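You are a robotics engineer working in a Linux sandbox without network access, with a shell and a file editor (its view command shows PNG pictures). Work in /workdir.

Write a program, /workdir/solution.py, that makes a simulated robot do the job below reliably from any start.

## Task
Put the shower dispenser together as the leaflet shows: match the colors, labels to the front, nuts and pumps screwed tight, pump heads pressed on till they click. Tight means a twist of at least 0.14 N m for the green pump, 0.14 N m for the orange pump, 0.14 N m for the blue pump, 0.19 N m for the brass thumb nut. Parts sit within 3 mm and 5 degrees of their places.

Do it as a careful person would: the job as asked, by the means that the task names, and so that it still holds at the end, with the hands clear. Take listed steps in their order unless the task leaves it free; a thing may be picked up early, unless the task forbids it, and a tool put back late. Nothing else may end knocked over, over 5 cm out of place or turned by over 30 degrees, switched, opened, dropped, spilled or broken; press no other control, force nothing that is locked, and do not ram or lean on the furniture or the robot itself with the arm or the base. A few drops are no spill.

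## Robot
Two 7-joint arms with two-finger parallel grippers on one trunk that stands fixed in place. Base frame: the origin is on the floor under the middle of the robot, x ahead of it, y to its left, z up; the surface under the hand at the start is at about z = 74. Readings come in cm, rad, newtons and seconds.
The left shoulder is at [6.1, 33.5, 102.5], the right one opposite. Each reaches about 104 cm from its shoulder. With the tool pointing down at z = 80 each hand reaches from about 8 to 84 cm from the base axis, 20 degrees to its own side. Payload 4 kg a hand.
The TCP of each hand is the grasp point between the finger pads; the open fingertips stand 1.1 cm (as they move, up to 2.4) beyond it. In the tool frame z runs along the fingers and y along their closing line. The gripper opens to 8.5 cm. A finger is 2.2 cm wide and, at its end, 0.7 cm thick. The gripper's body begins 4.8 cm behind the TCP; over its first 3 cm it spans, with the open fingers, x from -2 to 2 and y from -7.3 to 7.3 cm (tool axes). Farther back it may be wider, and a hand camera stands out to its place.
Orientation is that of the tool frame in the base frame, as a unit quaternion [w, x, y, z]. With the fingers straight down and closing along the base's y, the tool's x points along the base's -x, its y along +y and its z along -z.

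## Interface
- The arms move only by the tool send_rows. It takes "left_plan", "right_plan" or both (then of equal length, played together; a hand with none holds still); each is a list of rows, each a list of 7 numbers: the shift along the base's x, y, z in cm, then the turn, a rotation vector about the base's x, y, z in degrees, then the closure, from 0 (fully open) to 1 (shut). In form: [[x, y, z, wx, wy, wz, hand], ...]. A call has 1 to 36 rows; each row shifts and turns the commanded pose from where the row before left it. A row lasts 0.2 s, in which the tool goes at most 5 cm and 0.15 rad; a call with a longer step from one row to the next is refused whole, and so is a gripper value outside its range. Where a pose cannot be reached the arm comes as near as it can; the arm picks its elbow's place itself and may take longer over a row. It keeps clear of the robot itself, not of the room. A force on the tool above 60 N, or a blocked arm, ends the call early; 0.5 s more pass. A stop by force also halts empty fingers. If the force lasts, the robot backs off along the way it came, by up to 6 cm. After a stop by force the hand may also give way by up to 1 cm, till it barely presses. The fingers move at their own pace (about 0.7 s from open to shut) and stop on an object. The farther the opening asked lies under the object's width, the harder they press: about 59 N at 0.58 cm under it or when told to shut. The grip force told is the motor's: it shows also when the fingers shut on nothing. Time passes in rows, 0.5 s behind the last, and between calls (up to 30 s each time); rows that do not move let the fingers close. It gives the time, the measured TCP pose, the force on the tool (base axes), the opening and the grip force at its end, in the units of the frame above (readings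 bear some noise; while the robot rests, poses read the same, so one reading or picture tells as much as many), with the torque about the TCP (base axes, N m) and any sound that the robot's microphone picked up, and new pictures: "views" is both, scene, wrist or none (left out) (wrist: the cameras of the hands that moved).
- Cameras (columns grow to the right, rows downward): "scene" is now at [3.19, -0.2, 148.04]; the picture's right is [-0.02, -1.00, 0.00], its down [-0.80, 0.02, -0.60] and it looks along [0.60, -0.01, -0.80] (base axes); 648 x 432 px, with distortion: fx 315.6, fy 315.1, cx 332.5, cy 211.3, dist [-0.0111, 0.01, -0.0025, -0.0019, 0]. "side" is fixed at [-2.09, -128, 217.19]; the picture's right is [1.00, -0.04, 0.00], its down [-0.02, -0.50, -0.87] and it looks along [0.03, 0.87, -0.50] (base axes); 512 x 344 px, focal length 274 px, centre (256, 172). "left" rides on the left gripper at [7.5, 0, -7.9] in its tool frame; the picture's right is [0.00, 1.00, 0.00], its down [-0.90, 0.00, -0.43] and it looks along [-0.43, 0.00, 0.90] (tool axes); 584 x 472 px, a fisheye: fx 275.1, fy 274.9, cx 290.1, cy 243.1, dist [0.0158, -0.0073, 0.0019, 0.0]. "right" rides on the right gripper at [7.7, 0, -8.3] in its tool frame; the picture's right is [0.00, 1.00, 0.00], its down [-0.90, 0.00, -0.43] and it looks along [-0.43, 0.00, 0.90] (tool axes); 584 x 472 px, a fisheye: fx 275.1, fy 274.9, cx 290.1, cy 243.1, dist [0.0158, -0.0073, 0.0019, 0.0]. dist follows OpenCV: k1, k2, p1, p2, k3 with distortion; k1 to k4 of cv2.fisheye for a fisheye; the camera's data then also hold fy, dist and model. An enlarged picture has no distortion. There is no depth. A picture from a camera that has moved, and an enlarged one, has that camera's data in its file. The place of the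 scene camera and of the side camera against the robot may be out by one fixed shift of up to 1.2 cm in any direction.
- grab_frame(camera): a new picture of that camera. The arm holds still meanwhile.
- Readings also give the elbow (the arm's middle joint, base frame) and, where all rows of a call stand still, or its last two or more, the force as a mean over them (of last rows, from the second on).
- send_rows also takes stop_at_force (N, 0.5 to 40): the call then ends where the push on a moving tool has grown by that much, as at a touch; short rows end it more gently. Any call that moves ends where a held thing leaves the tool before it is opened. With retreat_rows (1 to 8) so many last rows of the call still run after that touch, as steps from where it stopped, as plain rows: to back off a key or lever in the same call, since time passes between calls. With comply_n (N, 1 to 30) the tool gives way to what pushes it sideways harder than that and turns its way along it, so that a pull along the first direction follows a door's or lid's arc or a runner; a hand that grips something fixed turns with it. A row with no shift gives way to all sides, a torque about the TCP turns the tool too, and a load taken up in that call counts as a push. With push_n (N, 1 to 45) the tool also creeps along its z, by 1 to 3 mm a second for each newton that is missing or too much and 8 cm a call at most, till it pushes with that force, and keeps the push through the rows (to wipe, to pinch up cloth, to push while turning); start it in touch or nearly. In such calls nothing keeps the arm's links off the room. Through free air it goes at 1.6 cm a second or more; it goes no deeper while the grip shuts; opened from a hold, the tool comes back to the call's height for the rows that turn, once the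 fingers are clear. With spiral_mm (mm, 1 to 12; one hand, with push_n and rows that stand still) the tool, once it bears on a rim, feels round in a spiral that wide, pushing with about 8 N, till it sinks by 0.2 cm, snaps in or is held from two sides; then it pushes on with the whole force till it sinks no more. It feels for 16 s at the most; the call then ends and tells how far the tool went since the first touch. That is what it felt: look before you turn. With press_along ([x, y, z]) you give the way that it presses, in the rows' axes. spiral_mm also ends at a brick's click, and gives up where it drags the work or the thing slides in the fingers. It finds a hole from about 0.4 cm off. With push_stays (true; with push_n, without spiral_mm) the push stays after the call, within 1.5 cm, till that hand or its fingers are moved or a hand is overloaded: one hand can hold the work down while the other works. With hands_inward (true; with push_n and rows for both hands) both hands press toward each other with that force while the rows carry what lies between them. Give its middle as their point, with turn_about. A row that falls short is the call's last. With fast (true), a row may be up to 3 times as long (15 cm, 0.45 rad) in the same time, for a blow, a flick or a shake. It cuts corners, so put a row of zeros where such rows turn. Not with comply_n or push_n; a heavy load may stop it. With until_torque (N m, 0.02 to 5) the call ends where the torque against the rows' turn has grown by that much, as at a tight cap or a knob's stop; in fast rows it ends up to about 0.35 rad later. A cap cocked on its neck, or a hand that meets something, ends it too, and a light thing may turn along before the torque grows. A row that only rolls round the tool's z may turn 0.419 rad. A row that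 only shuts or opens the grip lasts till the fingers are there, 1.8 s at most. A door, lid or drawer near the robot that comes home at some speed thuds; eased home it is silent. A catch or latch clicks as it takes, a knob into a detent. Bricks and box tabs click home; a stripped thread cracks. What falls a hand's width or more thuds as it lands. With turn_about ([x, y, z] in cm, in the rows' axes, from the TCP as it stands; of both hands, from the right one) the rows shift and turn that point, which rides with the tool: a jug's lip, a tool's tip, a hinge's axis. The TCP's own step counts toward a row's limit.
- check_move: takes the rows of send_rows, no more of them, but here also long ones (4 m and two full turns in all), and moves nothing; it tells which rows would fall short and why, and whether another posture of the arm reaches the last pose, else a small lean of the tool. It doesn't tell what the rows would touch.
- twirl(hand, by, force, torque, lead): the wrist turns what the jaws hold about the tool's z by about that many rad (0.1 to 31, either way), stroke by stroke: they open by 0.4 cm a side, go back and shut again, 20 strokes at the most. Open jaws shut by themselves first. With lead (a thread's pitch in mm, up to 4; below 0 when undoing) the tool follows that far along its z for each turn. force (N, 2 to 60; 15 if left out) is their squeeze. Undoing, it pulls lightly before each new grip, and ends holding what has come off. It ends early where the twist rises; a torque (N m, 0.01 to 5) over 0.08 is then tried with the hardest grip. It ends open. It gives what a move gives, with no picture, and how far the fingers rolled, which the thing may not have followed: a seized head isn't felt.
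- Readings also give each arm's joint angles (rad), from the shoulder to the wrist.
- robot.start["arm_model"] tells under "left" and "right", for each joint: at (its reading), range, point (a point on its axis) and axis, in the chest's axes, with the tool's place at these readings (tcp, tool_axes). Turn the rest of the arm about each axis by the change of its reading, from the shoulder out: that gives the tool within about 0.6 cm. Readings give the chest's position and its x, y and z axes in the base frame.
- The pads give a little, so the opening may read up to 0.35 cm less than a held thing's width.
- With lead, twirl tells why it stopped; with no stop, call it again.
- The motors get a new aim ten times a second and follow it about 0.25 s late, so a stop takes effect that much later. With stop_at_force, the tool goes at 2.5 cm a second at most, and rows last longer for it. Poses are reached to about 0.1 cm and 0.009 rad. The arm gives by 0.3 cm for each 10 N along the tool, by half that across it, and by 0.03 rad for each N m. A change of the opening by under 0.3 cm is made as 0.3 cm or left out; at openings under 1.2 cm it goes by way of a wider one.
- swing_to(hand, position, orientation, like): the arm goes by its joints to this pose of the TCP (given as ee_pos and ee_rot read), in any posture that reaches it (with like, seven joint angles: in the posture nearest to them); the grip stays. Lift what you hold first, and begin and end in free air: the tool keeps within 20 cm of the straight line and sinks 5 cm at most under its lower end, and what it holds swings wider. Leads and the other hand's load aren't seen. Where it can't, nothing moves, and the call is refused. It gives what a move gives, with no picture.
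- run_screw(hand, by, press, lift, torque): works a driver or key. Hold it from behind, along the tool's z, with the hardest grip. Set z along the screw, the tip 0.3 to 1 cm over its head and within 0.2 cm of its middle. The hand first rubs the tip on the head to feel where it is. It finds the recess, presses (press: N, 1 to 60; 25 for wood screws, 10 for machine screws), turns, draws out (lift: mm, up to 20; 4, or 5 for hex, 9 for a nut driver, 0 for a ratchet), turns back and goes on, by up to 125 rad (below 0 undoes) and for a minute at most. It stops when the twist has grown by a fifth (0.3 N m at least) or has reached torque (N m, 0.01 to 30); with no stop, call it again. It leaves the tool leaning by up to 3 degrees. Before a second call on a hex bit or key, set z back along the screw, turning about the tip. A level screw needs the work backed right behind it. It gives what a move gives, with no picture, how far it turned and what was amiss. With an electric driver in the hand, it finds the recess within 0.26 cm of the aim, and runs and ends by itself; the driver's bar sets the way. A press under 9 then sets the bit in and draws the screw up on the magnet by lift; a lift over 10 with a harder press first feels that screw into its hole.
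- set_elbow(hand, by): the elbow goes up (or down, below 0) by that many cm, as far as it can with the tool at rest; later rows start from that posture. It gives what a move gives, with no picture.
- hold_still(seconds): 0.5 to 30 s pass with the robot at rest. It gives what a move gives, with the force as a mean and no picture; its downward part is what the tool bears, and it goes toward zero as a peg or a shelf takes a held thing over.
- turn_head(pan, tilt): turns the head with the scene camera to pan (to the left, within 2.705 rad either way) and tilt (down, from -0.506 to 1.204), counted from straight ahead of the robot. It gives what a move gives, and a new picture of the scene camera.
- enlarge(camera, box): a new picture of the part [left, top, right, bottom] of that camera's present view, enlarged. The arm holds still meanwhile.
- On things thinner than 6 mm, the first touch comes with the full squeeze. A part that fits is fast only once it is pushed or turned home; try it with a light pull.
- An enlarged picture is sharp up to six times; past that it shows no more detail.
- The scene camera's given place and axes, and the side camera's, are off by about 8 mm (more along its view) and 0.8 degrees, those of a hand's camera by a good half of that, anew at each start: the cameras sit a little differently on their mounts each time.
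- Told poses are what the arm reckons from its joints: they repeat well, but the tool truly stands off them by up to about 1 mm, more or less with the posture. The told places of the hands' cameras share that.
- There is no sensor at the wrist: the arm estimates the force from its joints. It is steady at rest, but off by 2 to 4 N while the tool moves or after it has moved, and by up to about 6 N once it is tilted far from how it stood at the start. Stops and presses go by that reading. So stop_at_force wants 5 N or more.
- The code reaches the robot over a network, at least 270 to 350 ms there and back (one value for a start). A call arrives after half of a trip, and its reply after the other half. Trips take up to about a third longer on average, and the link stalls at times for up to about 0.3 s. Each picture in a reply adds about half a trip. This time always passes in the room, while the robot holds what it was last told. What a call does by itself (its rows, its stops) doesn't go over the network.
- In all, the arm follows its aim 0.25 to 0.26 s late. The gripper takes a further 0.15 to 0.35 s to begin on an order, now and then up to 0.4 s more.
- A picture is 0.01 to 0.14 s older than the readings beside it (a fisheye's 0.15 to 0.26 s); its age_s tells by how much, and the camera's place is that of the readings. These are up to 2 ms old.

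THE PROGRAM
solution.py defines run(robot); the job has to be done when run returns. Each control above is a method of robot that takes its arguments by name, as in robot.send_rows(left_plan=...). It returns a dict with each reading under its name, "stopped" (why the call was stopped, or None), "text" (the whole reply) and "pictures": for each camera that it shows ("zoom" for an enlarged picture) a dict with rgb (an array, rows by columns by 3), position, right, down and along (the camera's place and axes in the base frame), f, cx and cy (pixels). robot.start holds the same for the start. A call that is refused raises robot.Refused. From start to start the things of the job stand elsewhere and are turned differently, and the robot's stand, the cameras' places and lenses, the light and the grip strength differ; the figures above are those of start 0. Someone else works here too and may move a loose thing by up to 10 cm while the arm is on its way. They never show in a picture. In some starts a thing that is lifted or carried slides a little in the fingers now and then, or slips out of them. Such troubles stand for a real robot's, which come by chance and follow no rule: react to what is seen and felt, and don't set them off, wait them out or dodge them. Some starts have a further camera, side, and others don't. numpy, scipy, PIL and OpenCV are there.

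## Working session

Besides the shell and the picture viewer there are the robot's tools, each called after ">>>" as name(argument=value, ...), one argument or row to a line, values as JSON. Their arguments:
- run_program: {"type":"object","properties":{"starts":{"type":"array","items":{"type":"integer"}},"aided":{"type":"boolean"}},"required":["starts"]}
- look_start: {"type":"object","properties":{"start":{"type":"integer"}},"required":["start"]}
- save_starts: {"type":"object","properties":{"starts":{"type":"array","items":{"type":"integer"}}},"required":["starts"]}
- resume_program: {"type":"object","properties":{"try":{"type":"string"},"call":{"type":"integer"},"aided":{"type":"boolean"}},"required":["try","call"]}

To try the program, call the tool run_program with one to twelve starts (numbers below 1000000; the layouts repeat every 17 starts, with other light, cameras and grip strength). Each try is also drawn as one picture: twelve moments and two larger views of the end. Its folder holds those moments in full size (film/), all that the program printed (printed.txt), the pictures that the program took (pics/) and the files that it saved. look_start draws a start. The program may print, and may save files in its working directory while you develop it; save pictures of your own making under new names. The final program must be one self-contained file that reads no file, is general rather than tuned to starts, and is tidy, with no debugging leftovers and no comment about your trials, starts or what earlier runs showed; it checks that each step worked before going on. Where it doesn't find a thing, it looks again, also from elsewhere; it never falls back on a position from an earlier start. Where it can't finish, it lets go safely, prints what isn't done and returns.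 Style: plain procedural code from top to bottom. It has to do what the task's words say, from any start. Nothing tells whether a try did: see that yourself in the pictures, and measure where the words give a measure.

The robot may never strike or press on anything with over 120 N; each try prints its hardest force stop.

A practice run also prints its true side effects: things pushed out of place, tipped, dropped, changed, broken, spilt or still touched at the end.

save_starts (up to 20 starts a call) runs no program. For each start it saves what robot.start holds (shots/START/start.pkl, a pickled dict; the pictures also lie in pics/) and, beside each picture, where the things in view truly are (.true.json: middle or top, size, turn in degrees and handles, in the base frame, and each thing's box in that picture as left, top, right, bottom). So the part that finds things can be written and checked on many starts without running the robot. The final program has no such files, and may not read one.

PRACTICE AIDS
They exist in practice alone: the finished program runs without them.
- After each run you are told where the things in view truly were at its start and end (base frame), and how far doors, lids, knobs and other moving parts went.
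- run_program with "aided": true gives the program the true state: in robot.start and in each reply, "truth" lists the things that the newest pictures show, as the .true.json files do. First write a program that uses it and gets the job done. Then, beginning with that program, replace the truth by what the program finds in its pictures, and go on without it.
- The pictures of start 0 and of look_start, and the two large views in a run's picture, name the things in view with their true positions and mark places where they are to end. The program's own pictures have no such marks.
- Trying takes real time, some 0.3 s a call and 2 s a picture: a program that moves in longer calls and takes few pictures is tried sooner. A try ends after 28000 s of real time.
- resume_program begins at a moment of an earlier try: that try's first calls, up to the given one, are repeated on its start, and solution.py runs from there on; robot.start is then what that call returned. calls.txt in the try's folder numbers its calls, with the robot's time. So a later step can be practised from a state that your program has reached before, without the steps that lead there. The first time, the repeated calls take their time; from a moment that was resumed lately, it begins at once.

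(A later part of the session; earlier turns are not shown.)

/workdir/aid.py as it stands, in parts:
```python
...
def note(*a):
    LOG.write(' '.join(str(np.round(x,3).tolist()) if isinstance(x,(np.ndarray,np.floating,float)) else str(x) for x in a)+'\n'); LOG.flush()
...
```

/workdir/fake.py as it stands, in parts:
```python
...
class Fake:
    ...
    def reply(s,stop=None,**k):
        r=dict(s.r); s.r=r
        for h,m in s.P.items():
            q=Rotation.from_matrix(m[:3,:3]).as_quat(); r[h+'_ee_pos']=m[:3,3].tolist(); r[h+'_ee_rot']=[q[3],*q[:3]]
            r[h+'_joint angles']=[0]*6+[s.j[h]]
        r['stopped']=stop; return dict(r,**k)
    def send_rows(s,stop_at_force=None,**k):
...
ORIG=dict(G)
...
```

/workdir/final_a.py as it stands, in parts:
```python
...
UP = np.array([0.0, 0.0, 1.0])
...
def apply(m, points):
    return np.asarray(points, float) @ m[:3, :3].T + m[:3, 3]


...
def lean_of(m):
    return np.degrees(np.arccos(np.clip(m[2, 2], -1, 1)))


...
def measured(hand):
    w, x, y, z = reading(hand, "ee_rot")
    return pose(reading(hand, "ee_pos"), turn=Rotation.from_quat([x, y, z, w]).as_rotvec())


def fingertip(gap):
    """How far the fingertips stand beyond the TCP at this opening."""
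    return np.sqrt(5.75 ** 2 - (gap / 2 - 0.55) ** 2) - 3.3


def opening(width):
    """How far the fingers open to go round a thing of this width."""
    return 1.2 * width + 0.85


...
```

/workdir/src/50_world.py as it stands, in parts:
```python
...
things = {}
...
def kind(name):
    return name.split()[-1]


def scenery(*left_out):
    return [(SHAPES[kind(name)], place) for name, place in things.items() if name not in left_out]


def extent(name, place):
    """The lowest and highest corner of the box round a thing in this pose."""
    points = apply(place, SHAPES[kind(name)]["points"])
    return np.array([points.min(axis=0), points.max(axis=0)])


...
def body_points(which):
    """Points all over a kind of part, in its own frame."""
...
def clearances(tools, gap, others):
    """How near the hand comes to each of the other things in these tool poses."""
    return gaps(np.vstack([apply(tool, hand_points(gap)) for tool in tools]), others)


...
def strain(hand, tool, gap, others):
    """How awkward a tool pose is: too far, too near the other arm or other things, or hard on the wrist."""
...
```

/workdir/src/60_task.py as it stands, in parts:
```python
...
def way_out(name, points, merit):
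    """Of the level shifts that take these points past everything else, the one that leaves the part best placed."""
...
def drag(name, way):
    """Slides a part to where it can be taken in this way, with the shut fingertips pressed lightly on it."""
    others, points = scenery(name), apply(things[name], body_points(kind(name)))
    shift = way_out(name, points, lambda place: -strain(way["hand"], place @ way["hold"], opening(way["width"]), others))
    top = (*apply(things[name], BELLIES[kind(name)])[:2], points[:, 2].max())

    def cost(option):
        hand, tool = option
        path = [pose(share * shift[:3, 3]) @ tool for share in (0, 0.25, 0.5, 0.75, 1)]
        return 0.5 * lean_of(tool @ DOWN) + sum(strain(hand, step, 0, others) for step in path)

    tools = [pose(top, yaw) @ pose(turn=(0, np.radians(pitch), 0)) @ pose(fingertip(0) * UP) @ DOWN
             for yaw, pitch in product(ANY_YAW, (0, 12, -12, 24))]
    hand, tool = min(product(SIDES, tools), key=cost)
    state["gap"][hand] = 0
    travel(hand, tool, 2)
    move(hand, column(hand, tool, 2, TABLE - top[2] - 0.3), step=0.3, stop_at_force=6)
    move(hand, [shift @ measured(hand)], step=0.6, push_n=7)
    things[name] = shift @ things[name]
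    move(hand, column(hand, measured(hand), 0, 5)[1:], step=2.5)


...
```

```bash
cd /workdir && cat src/50_world.py
```

```text
# ---------------------------------------------------------------- what stands where, and ways past it

things = {}
built = []
views = []
pockets = {}


def kind(name):
    return name.split()[-1]


def scenery(*left_out):
    return [(SHAPES[kind(name)], place) for name, place in things.items() if name not in left_out]


def extent(name, place):
    """The lowest and highest corner of the box round a thing in this pose."""
    points = apply(place, SHAPES[kind(name)]["points"])
    return np.array([points.min(axis=0), points.max(axis=0)])


def base(name):
    """The thing that a part goes onto."""
    return {"pump": name.replace("pump", "bottle"), "head": name.replace("head", "pump")}.get(kind(name), "holder")


def seat(name):
    """Where a part first comes to rest; screwing or pressing takes it lower by its HOME."""
    which = name.split()[0]
    if kind(name) == "bottle":
        return things["holder"] @ pose((pockets[which], 0, FLOOR))
    if kind(name) == "bar":
        return things["holder"] @ pose((0, 0, POST))
    if kind(name) == "nut":
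        return things["holder"] @ pose((STUDS[which == "second"], 0, POST + BAR_HEIGHT + HOME["nut"]))
    height = BOTTLE_HEIGHT - 0.7 if kind(name) == "pump" else STEM - 0.35
    return pose(apply(things[base(name)], height * UP), yaw_of(things["holder"]))


@cache
def body_points(which):
    """Points all over a kind of part, in its own frame."""
    rings = []
    for part in SHAPES[which]["solids"]:
        heights = np.linspace(-1, 1, int(part["half"][2] / 0.5) + 2) * part["half"][2]
        rings += [apply(part["place"], outline(part, 1.0)[0] + height * UP) for height in heights]
    return np.vstack(rings)


def gaps(points, others):
    """How near the points come to each of the other things, up to 3 cm."""
    out = []
    for shape, place in others:
        local = apply(inverse(place), points)
        near = local[np.all((local > shape["low"] - 3) & (local < shape["high"] + 3), axis=1)]
        out.append(distance(shape, near).min() if len(near) else 3.0)
    return np.array(out)


def clearances(tools, gap, others):
    """How near the hand comes to each of the other things in these tool poses."""
    return gaps(np.vstack([apply(tool, hand_points(gap)) for tool in tools]), others)


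def hang(hand, tool):
    """How far the fingers or their load reach below the TCP in this tool pose."""
    load = state["load"].get(hand)
    return max(tool[2, 3] - extent(load["name"], tool @ load["inside"])[0, 2], 2.4) if load else 2.4


def column(hand, m, start, end):
    """Tool poses straight above m from one height to another, each leaned as the arm needs."""
    heights = np.linspace(start, end, int(abs(end - start) / 4) + 2)
    return [leaned(hand, raised(m, height), hang(hand, m)) for height in heights]


def travel(hand, target, height=0.0):
    """Goes up, across above everything, and feels its way down to this height above the target."""
    for other in SIDES:
        if other != hand:
            park(other)
    fly(hand, target, height)


def fly(hand, target, height=0.0):
    here, load = measured(hand), state["load"].get(hand, {}).get("name")
    tops = [extent(name, place)[1, 2] for name, place in things.items() if name not in ("leaflet", load)]
    floor = max(tops, default=TABLE + 28) + 2.0 + max(hang(hand, here), hang(hand, target))
    for level in floor + np.arange(0, 15, 3):
        rise = column(hand, here, 0, max(level - here[2, 3], 0))
        drop = column(hand, target, max(level - target[2, 3], height), height)
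        across = line(rise[-1], drop[0], 4.4, wrist_turn(hand, drop[0])[0])
        if np.all(clearances(across, OPENING, scenery(load)) > 1.5):
            break
    move(hand, rise[1:] + across, still=2)
    check_arrival(hand, drop[0])
    if level - target[2, 3] > height and move(hand, drop, still=1, stop_at_force=10):
        raise Trouble(f"the {hand} hand met something on its way down")
    check_arrival(hand, drop[-1])


def check_arrival(hand, target):
    miss = difference(target, measured(hand))
    if np.linalg.norm(miss[:3]) > 2.0 or np.linalg.norm(miss[3:]) > 0.2:
        raise Trouble(f"the {hand} hand cannot get to its place")


def park(hand):
    """Takes the hand out of the way, into an easy posture with every joint far from its ends."""
    spot, here = tool_pose((52, 36 * SIDES[hand], TABLE + 34), 180), measured(hand)
    if np.linalg.norm(difference(spot, here)) > 0.5:
        move(hand, column(hand, here, 0, max(spot[2, 3] - here[2, 3], 0)))
        try:
            call("swing_to", hand=hand, position=spot[:3, 3].tolist(), orientation=[0, 1, 0, 0], like=POSTURE)
        except Trouble:
            fly(hand, spot)


def strain(hand, tool, gap, others):
    """How awkward a tool pose is: too far, too near the other arm or other things, or hard on the wrist."""
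    crowding = np.interp(clearances([tool], gap, others), (-3, 0, 0.4, 2), (100, 20, 3, 0)).sum()
    across = -min(SIDES[hand] * tool[1, 3], SIDES[hand] * (shoulder(hand) + to_wrist(hand, tool))[1])
    lean = lean_of(tool @ DOWN)
    bend, under = wrist_bend(hand, raised(tool, 0.4 * lean))[0], wrist_bend(hand, tool)[1]
    wound = (wrist_turn(hand, tool)[1] / 130) ** 4 * (1 + (lean / 25) ** 2)
    return (20 * max(1.2 - slack(hand, tool), 0) + max(across - 15, 0) + crowding
            + max(bend - 104, 0) + 0.6 * max(10 - under, 0) + wound)


# ---------------------------------------------------------------- the survey

STATIONS = ((59, 24, 25), (62, 12, 170), (60, 34, -100))
# How a fallen part may rest: its roll about its own axis and how far it is tipped, in degrees.
TUMBLES = {"bottle": [(0, 90)], "pump": [(0, 90), (0, 70), (0, 110)], "nut": [(0, 90), (0, 180)],
           "head": [(13, 85), (-13, -85), (0, 180)]}
LEDGES = {"stand": 0.9, "holder": RIM, "bar": BAR_HEIGHT}


def stations(hand, turn):
    side, shift = SIDES[hand], (0, -1, 1)[turn % 3]
    return [tool_pose((x - 6 * abs(shift), side * (y + 7 * shift), TABLE + 34), side * (yaw + 25 * shift))
            for x, y, yaw in STATIONS]


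def calibrate(hand):
    """Finds how the hand's camera sits, against whichever background shows the fingers best."""
    found = []
    state["gap"][hand] = OPENING
    for station in stations(hand, 0) + stations(hand, 1):
        travel(hand, station)
        found.append(find_mount(look(hand, FINGERS)))
        if max(share for _, share in found) > 0.98 - 0.05 * len(found):
            break
    mounts[hand] = max(found, key=lambda mount: mount[1])[0]


def add_view(hand, tool, box):
    state["gap"][hand] = OPENING
    travel(hand, tool)
    views.append(dict(look(hand, box), things=dict(things)))


def sliding(shift, turn=6.0):
    """The spread of a fit for a thing that can only have slid on its support."""
    return shift, shift, 0.03, 0.05, 0.05, turn


def fallen(place):
    return lean_of(place) > 30


def resting(name, turn):
    """A thing turned as in the given pose, and laid on the table with its middle over the origin."""
    low, high = extent(name, turn)
    return pose((*-(low + high)[:2] / 2, TABLE - low[2])) @ turn


def taken(name, place):
    """Whether a thing in this pose would lie inside another one."""
    middle = apply(place @ SHAPES[kind(name)]["solids"][0]["place"], np.zeros((1, 3)))
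    return any(prism_distance(part, apply(inverse(other), middle)) < 0.3
               for shape, other in scenery(name) for part in shape["solids"])


def sites(name):
    """The poses in which a thing may rest, each with the region in which to look for it:
    first those on the table or in the stand, then those on top of other things."""
    rests = [resting(name, pose(turn=(0, np.radians(tip), 0)) @ pose(yaw=roll))
             for roll, tip in TUMBLES.get(kind(name), ())]
    if kind(name) == "pump":
        region = extent("stand", things["stand"])[:, :2] if "stand" in things else TABLE_TOP
        likely = [(pose((TABLE + STAND_HEIGHT) * UP), region)]
    else:
        rests, likely = [pose(TABLE * UP)] + rests, []
    ledges = [other for other in LEDGES if other in things and name in PARTS]
    return (likely + [(rest, TABLE_TOP) for rest in rests],
            [(raised(rest, things[other][2, 3] + LEDGES[other] - TABLE), extent(other, things[other])[:, :2])
             for other in ledges for rest in rests])


def candidates(name, rest, region, shown, close):
    """Fitted poses of a thing that rests like this somewhere in the region, each with its merit."""
    shape, tint = SHAPES[kind(name)], TINTS.get(kind(name), name.split()[0])
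    first, last = (0, 360) if fallen(rest) else YAWS[kind(name)]
    large = kind(name) not in ("nut", "head")
    if 30 < lean_of(rest) < 150 or (close and kind(name) in ("bottle", "bar")):
        spread, reach = ((0.5, 0.5, 0.6, 4, 4, 8), 0.8) if large else ((0.5, 0.5, 0.15, 2, 2, 12), 0.4)
    else:
        reach = {"leaflet": 2.0, "stand": 1.0}.get(name, 0.5)
        spread = sliding(reach)
    sector = 60 if close else 360
    for yaw in range(first, last, sector):
        starts = search(shape, rest, (yaw, min(yaw + sector, last)), tint, shown, region, 8)
        for score, start in [s for s in starts if not taken(name, s[1])][:1 if close else 3]:
            place, share = fit(shape, start, shown, spread, reach, scenery(name))
            yield (0.5 * score + 0.65 if close else score - 0.1 * fallen(rest)) + share, place


def find(name, shown, around=None):
    """Searches views for a thing in every pose in which it may rest, close views only around one spot.
    Gives the merit of what it found."""
    best = 1.3 if around is None else 1.5
    things.pop(name, None)
    for group, doubt in zip(sites(name), (0.0, 0.15)):
        for rest, region in group if best < 1.9 else ():
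            region = region if around is None else np.clip(region, around - 3, around + 3)
            if np.ptp(region, axis=0).min() > 1:
                for merit, place in candidates(name, rest, region, shown, around is not None):
                    if merit - doubt > best:
                        best, things[name] = merit - doubt, place
    return best


def fit_thing(name, start, shown, spread, reach):
    """Like fit, for a thing among the others. An upright head's thin spout is sought all round: the turn wins
    in which the edges that show outnumber those that are missing by the most."""
    shape, others, found = SHAPES[kind(name)], scenery(name), []
    for turn in range(0, 360, 6) if kind(name) == "head" and not fallen(start) else (0,):
        place, share = fit(shape, start @ pose(yaw=turn), shown, spread, reach, others)
        edges = sum(len(edges_in_view(view, shape, place, others)[0]) for view in shown)
        found.append(((share - 0.5) * edges + 4 * (turn == 0), place, share))
    return max(found, key=lambda result: result[0])[1:]


def find_fixtures():
    """Brings the leaflet, the stand and the holder, with all that is built on it, up to date."""
    old = dict(things)
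    for name in ("leaflet", "stand", "holder"):
        if name in old:
            things[name], share = fit_thing(name, old[name], views, sliding(0.3), 0.3)
            if share > 0.6:
                continue
        for part in built if name == "holder" else ():
            del things[part]
        find(name, views)
        if name in old:
            things.setdefault(name, old[name])
    if "holder" in old:
        if abs(wrap(yaw_of(things["holder"]) - yaw_of(old["holder"]))) > 90:
            things["holder"] = things["holder"] @ pose(yaw=180)
        things.update({part: things["holder"] @ inverse(old["holder"]) @ old[part] for part in built})


def survey():
    """Looks over the table with both hands and finds everything; while something is missing,
    it looks again from other places."""
    left = PARTS[len(built):]
    for _ in range(3):
        views.clear()
        for hand in SIDES:
            if hand not in mounts:
                calibrate(hand)
            for station in stations(hand, state["surveys"]):
                add_view(hand, station, WIDE)
        state["surveys"] += 1
        for name in left:
            things.pop(name, None)
        find_fixtures()
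        for name in left[1:]:
            find(name, views)
        merit = find(left[0], views)
        if pockets:
            seated = raised(seat(left[0]), -HOME[kind(left[0])] / 2)
            place, share = fit_thing(left[0], seated, views, (0.1, 0.1, 0.4, 0.5, 0.5, 10), 0.4)
            if share > max(merit - 1.2, 0.5):
                things[left[0]] = place
        for view in views:
            view["things"] = dict(things)
        missing = [name for name in ["holder"] + left if name not in things]
        if not missing:
            return
    raise Lost("could not find the " + ", the ".join(missing))


def examine(name):
    """Looks at a part from three sides, a small one from close by, to tell just how it rests."""
    middle = extent(name, things[name]).mean(axis=0)
    hand = "left" if middle[1] > 0 else "right"
    for side in (60, 180, 300):
        options = []
        for height, turn in product((8, 14, 20) if kind(name) in ("nut", "head") else (20,), (0, 25, -25, 50, -50)):
            tool = tool_pose(middle + height * UP, side + turn) @ pose((1.7 + 0.19 * height, 0, 0))
            tool = leaned(hand, tool, height)
            cost = strain(hand, tool, OPENING, scenery()) + 0.03 * abs(turn) + 0.15 * height
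            options.append((cost + 5 * hidden(scenery(name), middle[None], (tool @ MOUNT)[:3, 3])[0], tool))
        add_view(hand, min(options, key=lambda option: option[0])[1], SPOT)
    find(name, views[-3:], middle[:2])
    if name not in things:
        raise Trouble(f"cannot make out how the {name} rests")
    for view in views[-3:]:
        view["things"] = dict(things)


# ---------------------------------------------------------------- labels and tags

def patch(x, y, z, half_width, half_height):
    return np.array([[x + half_width * u, y, z + half_height * v] for u, v in product((-1, -0.5, 0, 0.5, 1), repeat=2)])


LABEL = [patch(0, -2.4, 5.7, 1.2, 1.3), patch(0, -2.4, 9.15, 1.2, 0.25)]
TAGS = [patch(x, -3.57, 1.6, 1.2, 0.2) for x in POCKETS] + [patch(3.1, -3.57, 1.6, 0.6, 0.2)]
HUE_AXES = unit(np.array([[-1.0, 2, -1], [1, 0, -1], [-1, 0, 1]]))


def facing(eye, place, patches):
    """How squarely an eye sees patches on the front of a thing, from 0 to 1."""
    return min(-unit(apply(inverse(place), eye) - points.mean(axis=0))[1] for points in patches)


def patch_colours(name, place, patches, least):
    """The patches' colours (as logarithms) in the view that faces them best, or None if none shows them."""
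    for view in sorted(views, key=lambda v: -facing(v["camera"][:3, 3], place, patches)):
        eye = view["camera"][:3, 3]
        if facing(eye, place, patches) < least:
            break
        others = [(SHAPES[kind(other)], then) for other, then in view["things"].items() if other != name]
        spots = [apply(place, points) for points in patches]
        clear = [in_sight(view, points) & ~hidden(others, points, eye) for points in spots]
        unmoved = name in view["things"] and np.linalg.norm(view["things"][name][:3, 3] - place[:3, 3]) < 1
        if unmoved and np.mean(clear, axis=1).min() > 0.7:
            return np.log([np.median(sample(view["smooth"], project(view, points[shown])), axis=0) + 8
                           for points, shown in zip(spots, clear)])
    return None


def look_at_front(name, places, patches, tried):
    """Takes a picture of the front of a thing, for the one of its possible poses that is easiest to see."""
    options = []
    for place, hand, turn, span in product(places, SIDES, (0, 25, -25, 50, -50), (16, 12, 9)):
        spots = apply(place, np.vstack(patches))
        yaw = yaw_of(place) + 90 + turn
        tool = tool_pose((*spots.mean(axis=0)[:2], TABLE + 23), yaw) @ pose((span - MOUNT[0, 3], 0, 0))
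        eye = (tool @ MOUNT)[:3, 3]
        if slack(hand, tool) > -3 and all(np.linalg.norm(eye - other) > 4 for other in tried):
            tool = leaned(hand, tool)
            eye = (tool @ MOUNT)[:3, 3]
            cost = strain(hand, tool, OPENING, scenery()) + 30 * hidden(scenery(name), spots, eye).mean()
            options.append((cost - 20 * min(facing(eye, place, patches), 0.45), hand, tool))
    if not options:
        raise Trouble(f"cannot get a look at the front of the {name}")
    add_view(*min(options, key=lambda option: option[0])[1:], WIDE)
    tried.append(views[-1]["camera"][:3, 3])


def has_label(name, place):
    """Whether the bottle's front in this pose bears the label; None if no view shows it."""
    colours = patch_colours(name, place, LABEL, 0.18)
    return None if colours is None else colours[0].min() - colours[1].min() > np.log(1.7)


def read_label(name):
    """Turns the bottle's pose so that its front is the side with the label."""
    tried = []
    for _ in range(6):
        sides = [things[name] @ pose(yaw=yaw) for yaw in (0, 90, 180, 270)]
        answers = [has_label(name, side) for side in sides]
        labelled = [side for side, answer in zip(sides, answers) if answer]
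        unseen = [side for side, answer in zip(sides, answers) if answer is None]
        if labelled or len(unseen) == 1:
            things[name] = (labelled or unseen)[0]
            return
        look_at_front(name, unseen or sides, LABEL, tried)
    raise Trouble(f"found no label on the {name}")


def check_label(name):
    tried = []
    while has_label(name, things[name]) is None and len(tried) < 4:
        look_at_front(name, [things[name]], LABEL, tried)
    if not has_label(name, things[name]):
        raise Trouble(f"the label of the {name} is not at the front")


def read_tags():
    """Turns the holder's pose so that its front is the side with the tags, and reads each pocket's colour."""
    tried = []
    for _ in range(6):
        sides = [things["holder"] @ pose(yaw=yaw) for yaw in (0, 180)]
        answers = [patch_colours("holder", side, TAGS, 0.26) for side in sides]
        for side, colours in zip(sides, answers):
            if colours is not None:
                match = (colours[:3] - colours[3]) @ HUE_AXES.T
                order = max(permutations(range(3)), key=lambda p: match[range(3), p].sum())
                if match[range(3), order].min() > 0.08:
                    things["holder"] = side
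                    pockets.update({COLOURS[colour]: x for colour, x in zip(order, POCKETS)})
                    return
        look_at_front("holder", [s for s, colours in zip(sides, answers) if colours is None] or sides, TAGS, tried)
    raise Trouble("found no colour tags on the holder")
```

```bash
cd /workdir && cat fake.py draghook.py hooks.py chaos2.py mkplans.py sl.py resume.py stopafter.py
```

```text
from dev import *
import sys, dev
G=vars(dev)
class Fake:
    class Refused(Exception): pass
    def __init__(s,n):
        s.start=pickle.load(open(f'shots/{n}/start.pkl','rb')); s.r={k:v for k,v in s.start.items() if k!='pictures'}
        s.P={h:rd_pose(s.start,h) for h in SIDES}; s.t=0; s.pics=0; s.worst={'slack':(9,''),'room':(9,''),'j7':(0,''),'bend':(0,''),'under':(99,''),'table':(9,'')}; s.j={h:s.start[h+'_joint angles'][6] for h in SIDES}; s.job=''; s.way=None
    def reply(s,stop=None,**k):
        r=dict(s.r); s.r=r
        for h,m in s.P.items():
            q=Rotation.from_matrix(m[:3,:3]).as_quat(); r[h+'_ee_pos']=m[:3,3].tolist(); r[h+'_ee_rot']=[q[3],*q[:3]]
            r[h+'_joint angles']=[0]*6+[s.j[h]]
        r['stopped']=stop; return dict(r,**k)
    def send_rows(s,stop_at_force=None,**k):
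        (h,rows),=k.items(); h=h[:-5]; s.t+=0.8; assert 0<len(rows)<=36
        for row in rows:
            assert np.linalg.norm(row[:3])<=5 and np.radians(np.linalg.norm(row[3:6]))<=0.15,row
            s.t+=max(0.2,np.linalg.norm(row[:3])/2.5 if stop_at_force else 0)
            old=s.P[h]; s.P[h]=m=nudge(old,np.r_[row[:3],np.radians(row[3:6])])
            s.j[h]-=SIDES[h]*np.radians(wrap(yaw_of(m@DOWN)-yaw_of(old@DOWN))-(bearing_of(to_wrist(h,m))-bearing_of(to_wrist(h,old))))
            load=state['load'].get(h); gap=8.5*(1-row[6])
            if gap==0: gap=s.way['width']
            s.r[h+'_finger_gap']=gap
            if np.any(row[:6]):
                names=[n for n in things if n!=s.job]
                c=clearances([m],round(gap,1),scenery(s.job)) if names else [9]
                c=np.array([x+(0.5 if (kind(s.job),n) in(('pump','stand'),('nut','bar'),('pump','bar'),('bar','green bottle'),('bar','orange bottle'),('bar','blue bottle')) else 0) for x,n in zip(c,names or ['']) ]) if s.job else np.array(c)
                W=s.worst; b=wrist_bend(h,m); hp=hand_points(round(gap,1))
                W['slack']=min(W['slack'],(round(slack(h,m),1),s.job)); W['room']=min(W['room'],(round(c.min(),1),s.job+'/'+(names[c.argmin()] if names else '')))
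                W['j7']=max(W['j7'],(round(abs(np.degrees(s.j[h]))),s.job)); W['bend']=max(W['bend'],(round(b[0]),s.job)); W['under']=min(W['under'],(round(b[1]),s.job))
                W['table']=min(W['table'],(round(apply(m,hp[hp[:,2]<-3])[:,2].min()-74,1),s.job))
            if load and stop_at_force==7 and np.linalg.norm((m@load['inside'])[:2,3]-seat(s.job)[:2,3])<1 and (m@load['inside'])[2,3]<seat(s.job)[2,3]:
                s.P[h]=raised(m,seat(s.job)[2,3]-(m@load['inside'])[2,3]); return s.reply('force')
            if load and stop_at_force==6 and (low:=extent(s.job,m@load['inside'])[0,2])<74.1:
                s.P[h]=raised(m,74.1-low); return s.reply('force')
        s.r[h+'_torque']=[0,0,1.0*(row[6]==1)]
        if load and kind(s.job)=='head' and -0.4<rows[0][2]<-0.01 and not stop_at_force and len(rows)==3 and not any(rows[2][:6]) and abs(rows[0][5])<0.5:
            s.P[h]=raised(s.P[h],-0.25); return s.reply(heard='snap' if (s.P[h]@load['inside'])[2,3]<seat(s.job)[2,3]-0.6 else '')
        return s.reply()
    def swing_to(s,hand,position,orientation,like):
        s.P[hand]=tool_pose(position,180); s.j[hand]=0; s.t+=4; return s.reply()
    def twirl(s,hand,**k):
        s.P[hand]=raised(s.P[hand],-height_over_home(s.job)); return s.reply('rose to the torque',**{'fingers rolled':0.02})
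ORIG=dict(G)
def go(n,p=0):
    R=Fake(n); things.clear(); built.clear(); views.clear(); pockets.clear(); mounts.clear(); state['load'].clear(); state['surveys']=0; clicks.clear()
    T={}; cnt={'nut':['first','second'],'head':list(COLOURS)}; rng=np.random.default_rng(n)
    for k,c,m in map(tpose,truth0(n)): T[(c+' ' if c else cnt[k].pop(0)+' ' if k in cnt else '')+k]=m
    T.setdefault('leaflet',pose((79,0,74),-90))
    def look(hand,box):
        R.pics+=1; f=275*584/(box[2]-box[0])*0.8; c=(292,292+(243-(box[1]+box[3])/2)*584/(box[2]-box[0]))
        return make_view(dict(rgb=np.zeros((584,584,3),np.uint8),f=f,cx=c[0],cy=c[1]),measured(hand),MOUNT,reading(hand,'finger_gap'))
    def find(name,*a): things[name]=T[name]; return 2.5
    def patch_colours(name,place,patches,least):
        if ORIG['patch_colours'](name,place,patches,least) is None: return None
        front=abs(wrap(yaw_of(place)-yaw_of(T[name] if np.linalg.norm(place[:2,3]-T[name][:2,3])<1 else T['holder'])))<20
        return np.array([[1,1,1],[0,0,0]])*front if len(patches)==2 else np.vstack([HUE_AXES*front,np.zeros(3)])
    out=[]
    def take(name,way):
        R.job=name; out.append(f'<{name}>') if name!=PARTS[len(built)] else 0; R.way=way; a,b=things[name]@way['hold'],way['end']@way['hold']
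        out.append(f"{way['hand'][0]}{lean_of(a@DOWN):.0f}>{lean_of(b@DOWN):.0f}({way['cost']:.0f})"); ORIG['take'](name,way)
    def put(hand,place): ORIG['put'](hand,place); T[R.job]=things[R.job]; R.job=PARTS[len(built)]
    def install(name):
        R.job=name; out.append(f'| {name[0]}{kind(name)[:2]}')
        if kind(name) in TUMBLES and rng.random()<p:
            roll,tip=TUMBLES[kind(name)][rng.integers(len(TUMBLES[kind(name)]))]
            while True:
                m=pose((rng.uniform(36,74),rng.uniform(-45,45),0),rng.uniform(0,360))@resting(name,pose(turn=(0,np.radians(tip),0))@pose(yaw=roll))
                if min(distance(sh,apply(inverse(pl)@m,SHAPES[kind(name)]['points'])).min() for sh,pl in scenery(name))>0.05 and (len(os.environ.get('TIGHT',''))==0 or 0.05<min([distance(SHAPES[kind(o)],apply(inverse(things[o])@m,SHAPES[kind(name)]['points'])).min() for o in PARTS[len(built)+1:]],default=0.1)<0.5 or all(kind(o)=='pump' for o in PARTS[len(built)+1:])): break
            T[name]=things[name]=m; out.append(f'F{tip}@{m[0,3]:.0f},{m[1,3]:.0f}')
        ORIG['install'](name)
    def set_down(hand,name,turn): ORIG['set_down'](hand,name,turn@pose(yaw=rng.choice([0,20,-50,100]) if kind(name)=='head' and os.environ.get('ASKEW') else 0))
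    G.update(look=look,find=find,find_mount=lambda v:(MOUNT,1),fit=lambda sh,st,*a,**k:(st,1),patch_colours=patch_colours,take=take,put=put,install=install,set_down=set_down)
    t=time.time(); run(R)
    print(n,f'cpu {time.time()-t:.0f} t {R.t:.0f} pics {R.pics}',{k:(float(a),b) for k,(a,b) in R.worst.items()},'\n    ',' '.join(out),flush=True)
if __name__=="__main__":
  for n in map(int,sys.argv[2:]): go(n,float(sys.argv[1]))

_drag=drag
def drag(name):
    note('DRAG from',name,extent(name,things[name]).mean(0),'lean',lean_of(things[name]),'shift',way_out(name)); _drag(name); note('DRAG expected',extent(name,things[name]).mean(0))


# ======== development hooks
import pickle, time, sys
LOG=open('log.txt','w'); META=[]; N=[0]
def note(*a):
    LOG.write(' '.join(str(np.round(x,2).tolist()) if isinstance(x,(np.ndarray,np.floating,float)) else str(x) for x in a)+'\n'); LOG.flush()
_call=call
def call(control,**k):
    t=time.time(); r=_call(control,**k); N[0]+=1
    h=k.get('hand') or ('left' if 'left_plan' in k else 'right')
    o={a:b for a,b in k.items() if 'plan' not in a and a!='hand'}
    if h+'_plan' in k: o['n']=len(k[h+'_plan']); o['sum']=np.sum(k[h+'_plan'],0)[:6].round(2).tolist()
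    if h+'_ee_pos' in r:
        m=measured(h)
        extra={a:b for a,b in r.items() if not a.startswith(('left','right','chest','head ','stopped','text','time','pictures','truth'))}
        note(' ',N[0],control,h[0],o,'t',r['time'],'real',round(time.time()-t),'p',r[h+'_ee_pos'],'yaw',round(yaw_of(m@DOWN),1),'lean',round(lean_of(m@DOWN),1),'F',r[h+'_ft_force'],'Tz',r[h+'_torque'][2],'gap',r[h+'_finger_gap'],r[h+'_grasp_force'],'j',np.array(r[h+'_joint angles']),('SHORT '+r['text'][r['text'].find('out of reach'):][:150].replace('\n',' ')) if 'out of reach' in r['text'] else '',('STOP '+r['stopped']) if r['stopped'] else '',('EXTRA '+str(extra)) if extra else '')
    if 'truth' in r: state['truth']=r['truth']
    return r
def truths():
    tr=state.get('truth') or []
    return tr['things'] if isinstance(tr,dict) else tr
def tpose(t):
    n=t['name']; k=n.split()[-1]; m=pose((*t['centre'][:2],t['foot_top_z'][0]),t['yaw'])
    if k=='head': m=m@pose((0,1.3,0))
    if k=='pump': m=m@pose((0,0,7.8))
    return k,m,t['tilt']
def terr(name):
    if name not in things: return 'missing'
    if fallen(things[name]):
        c=extent(name,things[name]).mean(0); C=[(np.linalg.norm(t['centre']-c),i,t) for i,t in enumerate(truths()) if t['name'].split()[-1]==kind(name)]
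        if not C: return 'no truth'
        t=min(C)[2]; return f"err {np.round(c-t['centre'],2).tolist()} lean {lean_of(things[name]):.1f}/{t['tilt']}"
    C=[(np.linalg.norm(m[:3,3]-things[name][:3,3]),i,m,tl) for i,(k,m,tl) in enumerate(map(tpose,truths())) if k==kind(name)]
    if not C: return 'no truth'
    _,_,m,tl=min(C); d=things[name][:3,3]-m[:3,3]
    per={'bottle':90,'head':360,'nut':1e-3,'pump':1e-3}.get(kind(name),180)
    return f"err {np.round(d,2).tolist()} yaw {wrap(yaw_of(things[name])-yaw_of(m),per):.1f} lean {lean_of(things[name]):.1f}/{tl}"
_look=look
def look(hand,box):
    v=_look(hand,box)
    META.append(dict(n=N[0],hand=hand,tool=measured(hand),mount=mounts.get(hand,MOUNT),gap=reading(hand,'finger_gap'),f=v['f'],centre=v['centre'],box=box,truth=truths(),tag=sys._getframe(1+(sys._getframe(1).f_code.co_name=='add_view')).f_code.co_name,things=dict(things),load=dict(state['load'].get(hand,{})),job=JOB[0]))
    pickle.dump(META,open('meta.pkl','wb')); note('  look',N[0],META[-1]['tag'])
    return v
_fit=fit; SH=[]; JOB=['']
def fit(*a,**k):
    r=_fit(*a,**k); SH.append(round(float(r[1]),2)); return r
_refit=refit
def refit(name,*a):
    SH.clear(); b=things[name]
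    try: _refit(name,*a)
    finally: note('FIT',sys._getframe(1).f_code.co_name,name,'share',SH,'moved',things[name][:3,3]-b[:3,3],terr(name))
_ml=measure_load
def measure_load(hand,view):
    SH.clear(); L=state['load'][hand]; b=L['inside']
    try: _ml(hand,view)
    finally: note('LOAD',L['name'],'share',SH,'moved',difference(L['inside'],b)*[1,1,1,57.3,57.3,57.3],terr(L['name']))
_fm=find_mount
def find_mount(v):
    r=_fm(v); note('MOUNT',difference(r[0],MOUNT)*[1,1,1,57.3,57.3,57.3],r[1]); return r
_survey=survey
def survey():
    t=time.process_time()
    try: _survey()
    finally:
        state['truth']=[t for m in META[-6:] for t in m['truth']]
        for n in ['holder','stand']+PARTS[len(built):]: note('SURVEY',n,things[n][:3,3] if n in things else '',MER.get(n),terr(n))
        note('cpu',time.process_time()-t)
_find=find; MER={}
def find(name,*a):
    MER[name]=r=_find(name,*a); return r
_cand=candidates; CAND=[]
def candidates(name,rest,*a):
    C=list(_cand(name,rest,*a))
    if C: CAND.append(f'{lean_of(rest):.0f}:{max(c[0] for c in C):.2f}')
    return C
_examine=examine
def examine(name):
    CAND.clear()
    try: _examine(name)
    finally: note('EXAMINE',name,CAND,things[name][:3,3] if name in things else '',terr(name))
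_choose=choose
def choose(name,ways):
    w=_choose(name,ways); note('PLAN',name,w['hand'],'pitch',lean_of(things[name]@w['hold']@DOWN),lean_of(w['end']@w['hold']@DOWN),'end',w['end'][:3,3],'cost',w['cost']); return w
_install=install
def install(name):
    JOB[0]=name; note('INSTALL',name)
    try: _install(name)
    except Trouble as e: note('TROUBLE',e); raise
_sd=set_down
def set_down(hand,name,turn):
    _sd(hand,name,turn); note('DOWN',name,(measured(hand)@state['load'][hand]['inside'])[:3,3]-seat(name)[:3,3])
_run=run
def run(robot):
    try: _run(robot)
    except Exception:
        import traceback; note('CRASH',traceback.format_exc()); print(traceback.format_exc()[-600:])
    note('END')

def true_all(name):
    T=[t for m in META[-6:] for t in m['truth']]; S={}
    for t in T:
        if t['name'].split()[-1]==kind(name) and (kind(name) in('bar','nut','head') or t['name'].split()[0]==name.split()[0]):
            S[tuple(t['centre'])]=f"{np.round(apply(inverse(things['holder']),t['centre']),1).tolist()} yaw {wrap(t['yaw']-yaw_of(things['holder'])):.0f} tilt {t['tilt']}"
    return list(S.values())
def drop_near(name,way,rng):
    hand=way['hand']; load=state['load'][hand]
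    for k in range(200):
        p=apply(things['holder'],(rng.uniform(-8,8),rng.choice([-1,1])*rng.uniform(*SPAN[kind(name)]),0))
        m=pose((*p[:2],way['end'][2,3]),rng.uniform(-25,25))@pose(-way['end'][:3,3])@way['end']
        tool=m@inverse(load['inside'])
        level=max(extent(n,q)[1,2] for n,q in things.items() if n not in('leaflet',name))+2+hang(hand,tool)
        tool=raised(tool,level-tool[2,3])
        if 46<p[0]<64 and strain(hand,leaned(hand,tool),8.5,scenery(name))<6+k/5: break
    travel(hand,leaned(hand,tool)); state['load'].pop(hand); set_gap(hand,8.5); note('CHAOS drop',name,apply(inverse(things['holder']),p))
SPAN={'bottle':(3,7),'bar':(1.5,6),'pump':(1,6),'nut':(2,6),'head':(2,6)}
def screw_tight(name): note('SEATED',name)
def run(robot):
    key=round(robot.start['left_ee_pos'][0]+robot.start['right_ee_pos'][1],2); rng=np.random.default_rng(int(abs(key)*100))
    state.update(robot=robot, readings=robot.start, gap=dict.fromkeys(SIDES, OPENING)); fresh=False
    for item in PLANS[key]:
        name=item.strip('*'); JOB[0]=name
        if name not in PARTS or state['readings']['time']>LIMIT: continue
        PARTS.remove(name); PARTS.insert(len(built),name); note('ITEM',item,state['readings']['time']); tried_grips.clear()
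        for attempt in range(4):
            try:
                if not fresh:
                    let_go()
                    try: survey()
                    finally:
                        if pockets: note('TRUE',name,true_all(name))
                if not pockets:
                    first_seen[:] = [things[part][:3, 3] for part in PARTS]; read_tags()
                fresh=False
                if '*' in item: drop_near(name,pick_up(name),rng)
                elif kind(name)=='head':
                    way=pick_up(name); put(way['hand'],min(free_places(name,things[name]),key=lambda e:strain(way['hand'],e@way['hold'],4,scenery(name)))); fresh=True; note('RECOVERED',name)
                else: install(name); built.append(name); fresh=True; note('RECOVERED',name)
                break
            except Trouble as e:
                note('TROUBLE2',e); fresh=False
                if isinstance(e,Lost) or attempt==3: note('GIVEUP',name); PARTS.remove(name); things.pop(name,None); break
            except Exception:
                import traceback; note('CRASH',traceback.format_exc()); return
    let_go(); note('END')
LIMIT=1550
import pickle,sys
N={'gb':'green bottle','ob':'orange bottle','bb':'blue bottle','bar':'bar','n1':'first nut','n2':'second nut','gp':'green pump','op':'orange pump','bp':'blue pump','gh':'green head','oh':'orange head','bh':'blue head'}
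P={}
for a in sys.argv[1:]:
    n,l=a.split(':'); s=pickle.load(open(f'shots/{n}/start.pkl','rb'))
    P[round(s['left_ee_pos'][0]+s['right_ee_pos'][1],2)]=[N[x.strip('*')]+'*'*('*' in x) for x in l.split(',')]
open('plans.py','w').write(f'PLANS={P}\n'); print(P)
import sys,re
f,a,b=sys.argv[1],sys.argv[2],int(sys.argv[3]); L=open(f'/workdir/runs/{f}/log.txt').read().split('\n')
k=[i for i,l in enumerate(L) if re.search(a,l)][int(sys.argv[4]) if len(sys.argv)>4 else 0]
for l in L[k:k+b]:
    if l.startswith('  look') or 'enlarge' in l or l.startswith('SURVEY'): continue
    l=re.sub(r" j \[.*?\]","",l) if '-j' not in sys.argv else l
    l=re.sub(r" real \d+","",l).replace("'stop_at_force'","saf").replace("send_rows ","").replace("'","").replace(', ',' ')
    l=re.sub(r"sum: \[(.*?)\]",lambda m:'d['+' '.join(f'{float(x):.1f}'.replace('-0.0','0').replace('0.0','0') if abs(float(x))<10 else f'{float(x):.0f}' for x in m.group(1).split())+']',l)
    l=re.sub(r"STOP stopped in row (\d+) \(\w+ hand\): the force on the tool changed.*",r"TOUCH row \1",l)
    print(l[:230].strip())

def all_truth():
    call('grab_frame',camera='scene'); return list(truths())
_run6=run
def run(robot):
    state.update(robot=robot, readings=robot.start, gap=dict.fromkeys(SIDES, OPENING))
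    T=all_truth(); P=[(t['name'].split()[0],*tpose(t)[:2]) for t in T]
    things['holder']=[m for c,k,m in P if k=='holder'][0]
    for c,k,m in P:
        if k=='bottle':
            x=apply(inverse(things['holder']),m[:3,3])
            if abs(x[1])<0.5: pockets[c]=min(POCKETS,key=lambda p:abs(p-x[0]))
    for n in PARTS:
        if kind(n)=='bottle' and n.split()[0] not in pockets: break
        C=[m for c,k,m in P if k==kind(n) and np.linalg.norm(m[:3,3]-seat(n)[:3,3])<1.2]
        if not C: break
        things[n]=C[0]; built.append(n)
    note('RESUMED',built,pockets); _run6(robot)

_in7=install
def install(name):
    if name=='first nut': raise RuntimeError('test over')
    _in7(name)
```

```bash
cd /workdir && python3 - <<'E'
s=open('src/60_task.py').read()
s=s.replace('''    others, points = scenery(name), apply(things[name], body_points(kind(name)))
    shift = way_out(name, points, lambda place: -strain(way["hand"], place @ way["hold"], opening(way["width"]), others))
''','''    others, points, gap = scenery(name), apply(things[name], body_points(kind(name))), opening(way["width"])
    shift = way_out(name, points, lambda place: -strain(way["hand"], place @ way["hold"], gap, others))
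''')
open('src/60_task.py','w').write(s)
s=open('fake.py').read()
s=s.replace("def send_rows(s,stop_at_force=None,**k):","def send_rows(s,stop_at_force=None,push_n=None,**k):")
s=s.replace("if gap==0: gap=s.way['width']","if gap==0 and not s.dragging: gap=s.way['width']")
s=s.replace("s.job=''; s.way=None","s.job=''; s.way=None; s.dragging=False")
s=s.replace("            if load and stop_at_force==6 and","            if s.dragging and stop_at_force==6 and apply(m,fingertip(0)*UP)[2]<extent(s.job,things[s.job])[1,2]: return s.reply('force')\n            if load and stop_at_force==6 and")
s=s.replace("    def install(name):\n","""    def drag(name,way):
        R.dragging=True; a=things[name]; c=clearances([a@way['hold']],opening(way['width']),scenery(name)); ORIG['drag'](name,way); R.dragging=False; T[name]=things[name]
        out.append(f"DRAG[{[n for n in things if n!=name][c.argmin()]} {c.min():.2f} cost {way['cost']:.0f}]{np.round((things[name]-a)[:2,3],1).tolist()}")
    def draw_out(hand,name):
        a=measured(hand); ORIG['draw_out'](hand,name); d=(measured(hand)-a)[:3,3]
        if np.linalg.norm(d)>0.01: out.append(f"DRAW{np.round(d,1).tolist()}")
    def install(name):
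""")
s=s.replace("take=take,put=put","drag=drag,draw_out=draw_out,take=take,put=put")
open('fake.py','w').write(s)
open('draghook.py','w').write('''
_drag=drag
def drag(name,way):
    note('DRAG from',name,extent(name,things[name]).mean(0),'lean',lean_of(things[name]),'cost',way['cost']); _drag(name,way); note('DRAG expected',extent(name,things[name]).mean(0))
_draw=draw_out
def draw_out(hand,name):
    a=measured(hand); _draw(hand,name); d=(measured(hand)-a)[:3,3]
    if np.linalg.norm(d)>0.05: note('DRAG draw_out',name,d)
''')
E
./build.sh; head -20 dev.py; time python3 fake.py 0 13 14 15 16
```

```text
1571 solution.py
import pickle, glob, json, time, os
for f in sorted(glob.glob('/workdir/src/[1-6]*.py')): exec(compile(open(f).read(),f,'exec'))
from mont import mont
def rd_pose(st,h):
    w,x,y,z=st[h+'_ee_rot']; return pose(st[h+'_ee_pos'],turn=Rotation.from_quat([x,y,z,w]).as_rotvec())
def truth0(s):
    T={}
    for f in glob.glob(f'/workdir/shots/{s}/pics/*.true.json'):
        for t in json.load(open(f))['things']: T[(t['name'],tuple(t['centre']))]=t
    return list(T.values())
def tpose(t):
    n=t['name']; k=n.split()[-1]; z=t['foot_top_z'][0]; m=pose((*t['centre'][:2],z),t['yaw'])
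    if k=='head': m=m@pose((0,1.3,0))
    if k=='pump': m=m@pose((0,0,7.8))
    c=n.split()[0] if k in('bottle','pump') else None
    return k,c,m
def overlay(view,things,crop=True,size=400,others=()):
    pts=[np.zeros((0,2))]
    for shape,place in things:
        P,T=edges_in_view(view,shape,place,others); pts.append(project(view,apply(place,P)))
The dispenser is together.
13 cpu 30 t 586 pics 57 {'slack': (1.0, 'blue bottle'), 'room': (0.4, 'blue head/blue pump'), 'j7': (161.0, 'orange head'), 'bend': (106.0, 'first nut'), 'under': (24.0, 'first nut'), 'table': (5.5, 'green head')} 
     | gbo r0>0(1) | obo l0>0(0) | bbo l0>0(3) | bba DRAG[orange bottle -0.25 cost 32][-2.6, -1.5] l0>0(1) | fnu r0>0(3) | snu r0>0(3) | gpu r0>0(3) | opu r0>0(3) | bpu r0>0(3) | ghe r16>16(8) | ohe r0>0(3) | bhe r0>0(1)
The dispenser is together.
14 cpu 26 t 534 pics 54 {'slack': (1.0, 'green pump'), 'room': (0.4, 'blue head/blue pump'), 'j7': (145.0, ''), 'bend': (108.0, 'blue bottle'), 'under': (18.0, 'first nut'), 'table': (5.8, 'first nut')} 
     | gbo l0>0(0) | obo l0>0(0) | bbo l0>0(1) | bba l0>0(1) | fnu r8>8(6) | snu r0>0(3) | gpu r0>0(3) | opu r0>0(3) | bpu r0>0(3) | ghe r0>0(0) | ohe r0>0(2) | bhe r0>0(0)
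The dispenser is together.
15 cpu 28 t 537 pics 53 {'slack': (1.0, 'first nut'), 'room': (0.4, 'blue head/blue pump'), 'j7': (155.0, 'orange head'), 'bend': (106.0, 'orange pump'), 'under': (26.0, 'second nut'), 'table': (6.0, 'blue head')} 
     | gbo r0>0(0) | obo l0>0(1) | bbo l0>0(0) | bba l0>0(1) | fnu l0>0(3) | snu r0>0(3) | gpu r0>0(3) | opu r0>0(4) | bpu r0>0(3) | ghe l0>0(3) | ohe r0>0(2) | bhe r0>0(2)
The dispenser is together.
16 cpu 22 t 532 pics 55 {'slack': (1.0, 'blue bottle'), 'room': (0.4, 'blue head/blue pump'), 'j7': (161.0, 'orange head'), 'bend': (108.0, 'orange bottle'), 'under': (19.0, 'bar'), 'table': (6.0, 'blue head')} 
     | gbo r0>0(0) | obo l0>0(0) | bbo l0>0(1) | bba l0>0(1) | fnu r0>0(3) | snu r0>0(3) | gpu r0>0(3) | opu r0>0(3) | bpu r0>0(3) | ghe r0>0(2) | ohe r0>0(3) | bhe r0>0(0)
real	1m46.077s
user	1m41.954s
sys	0m0.576s
```

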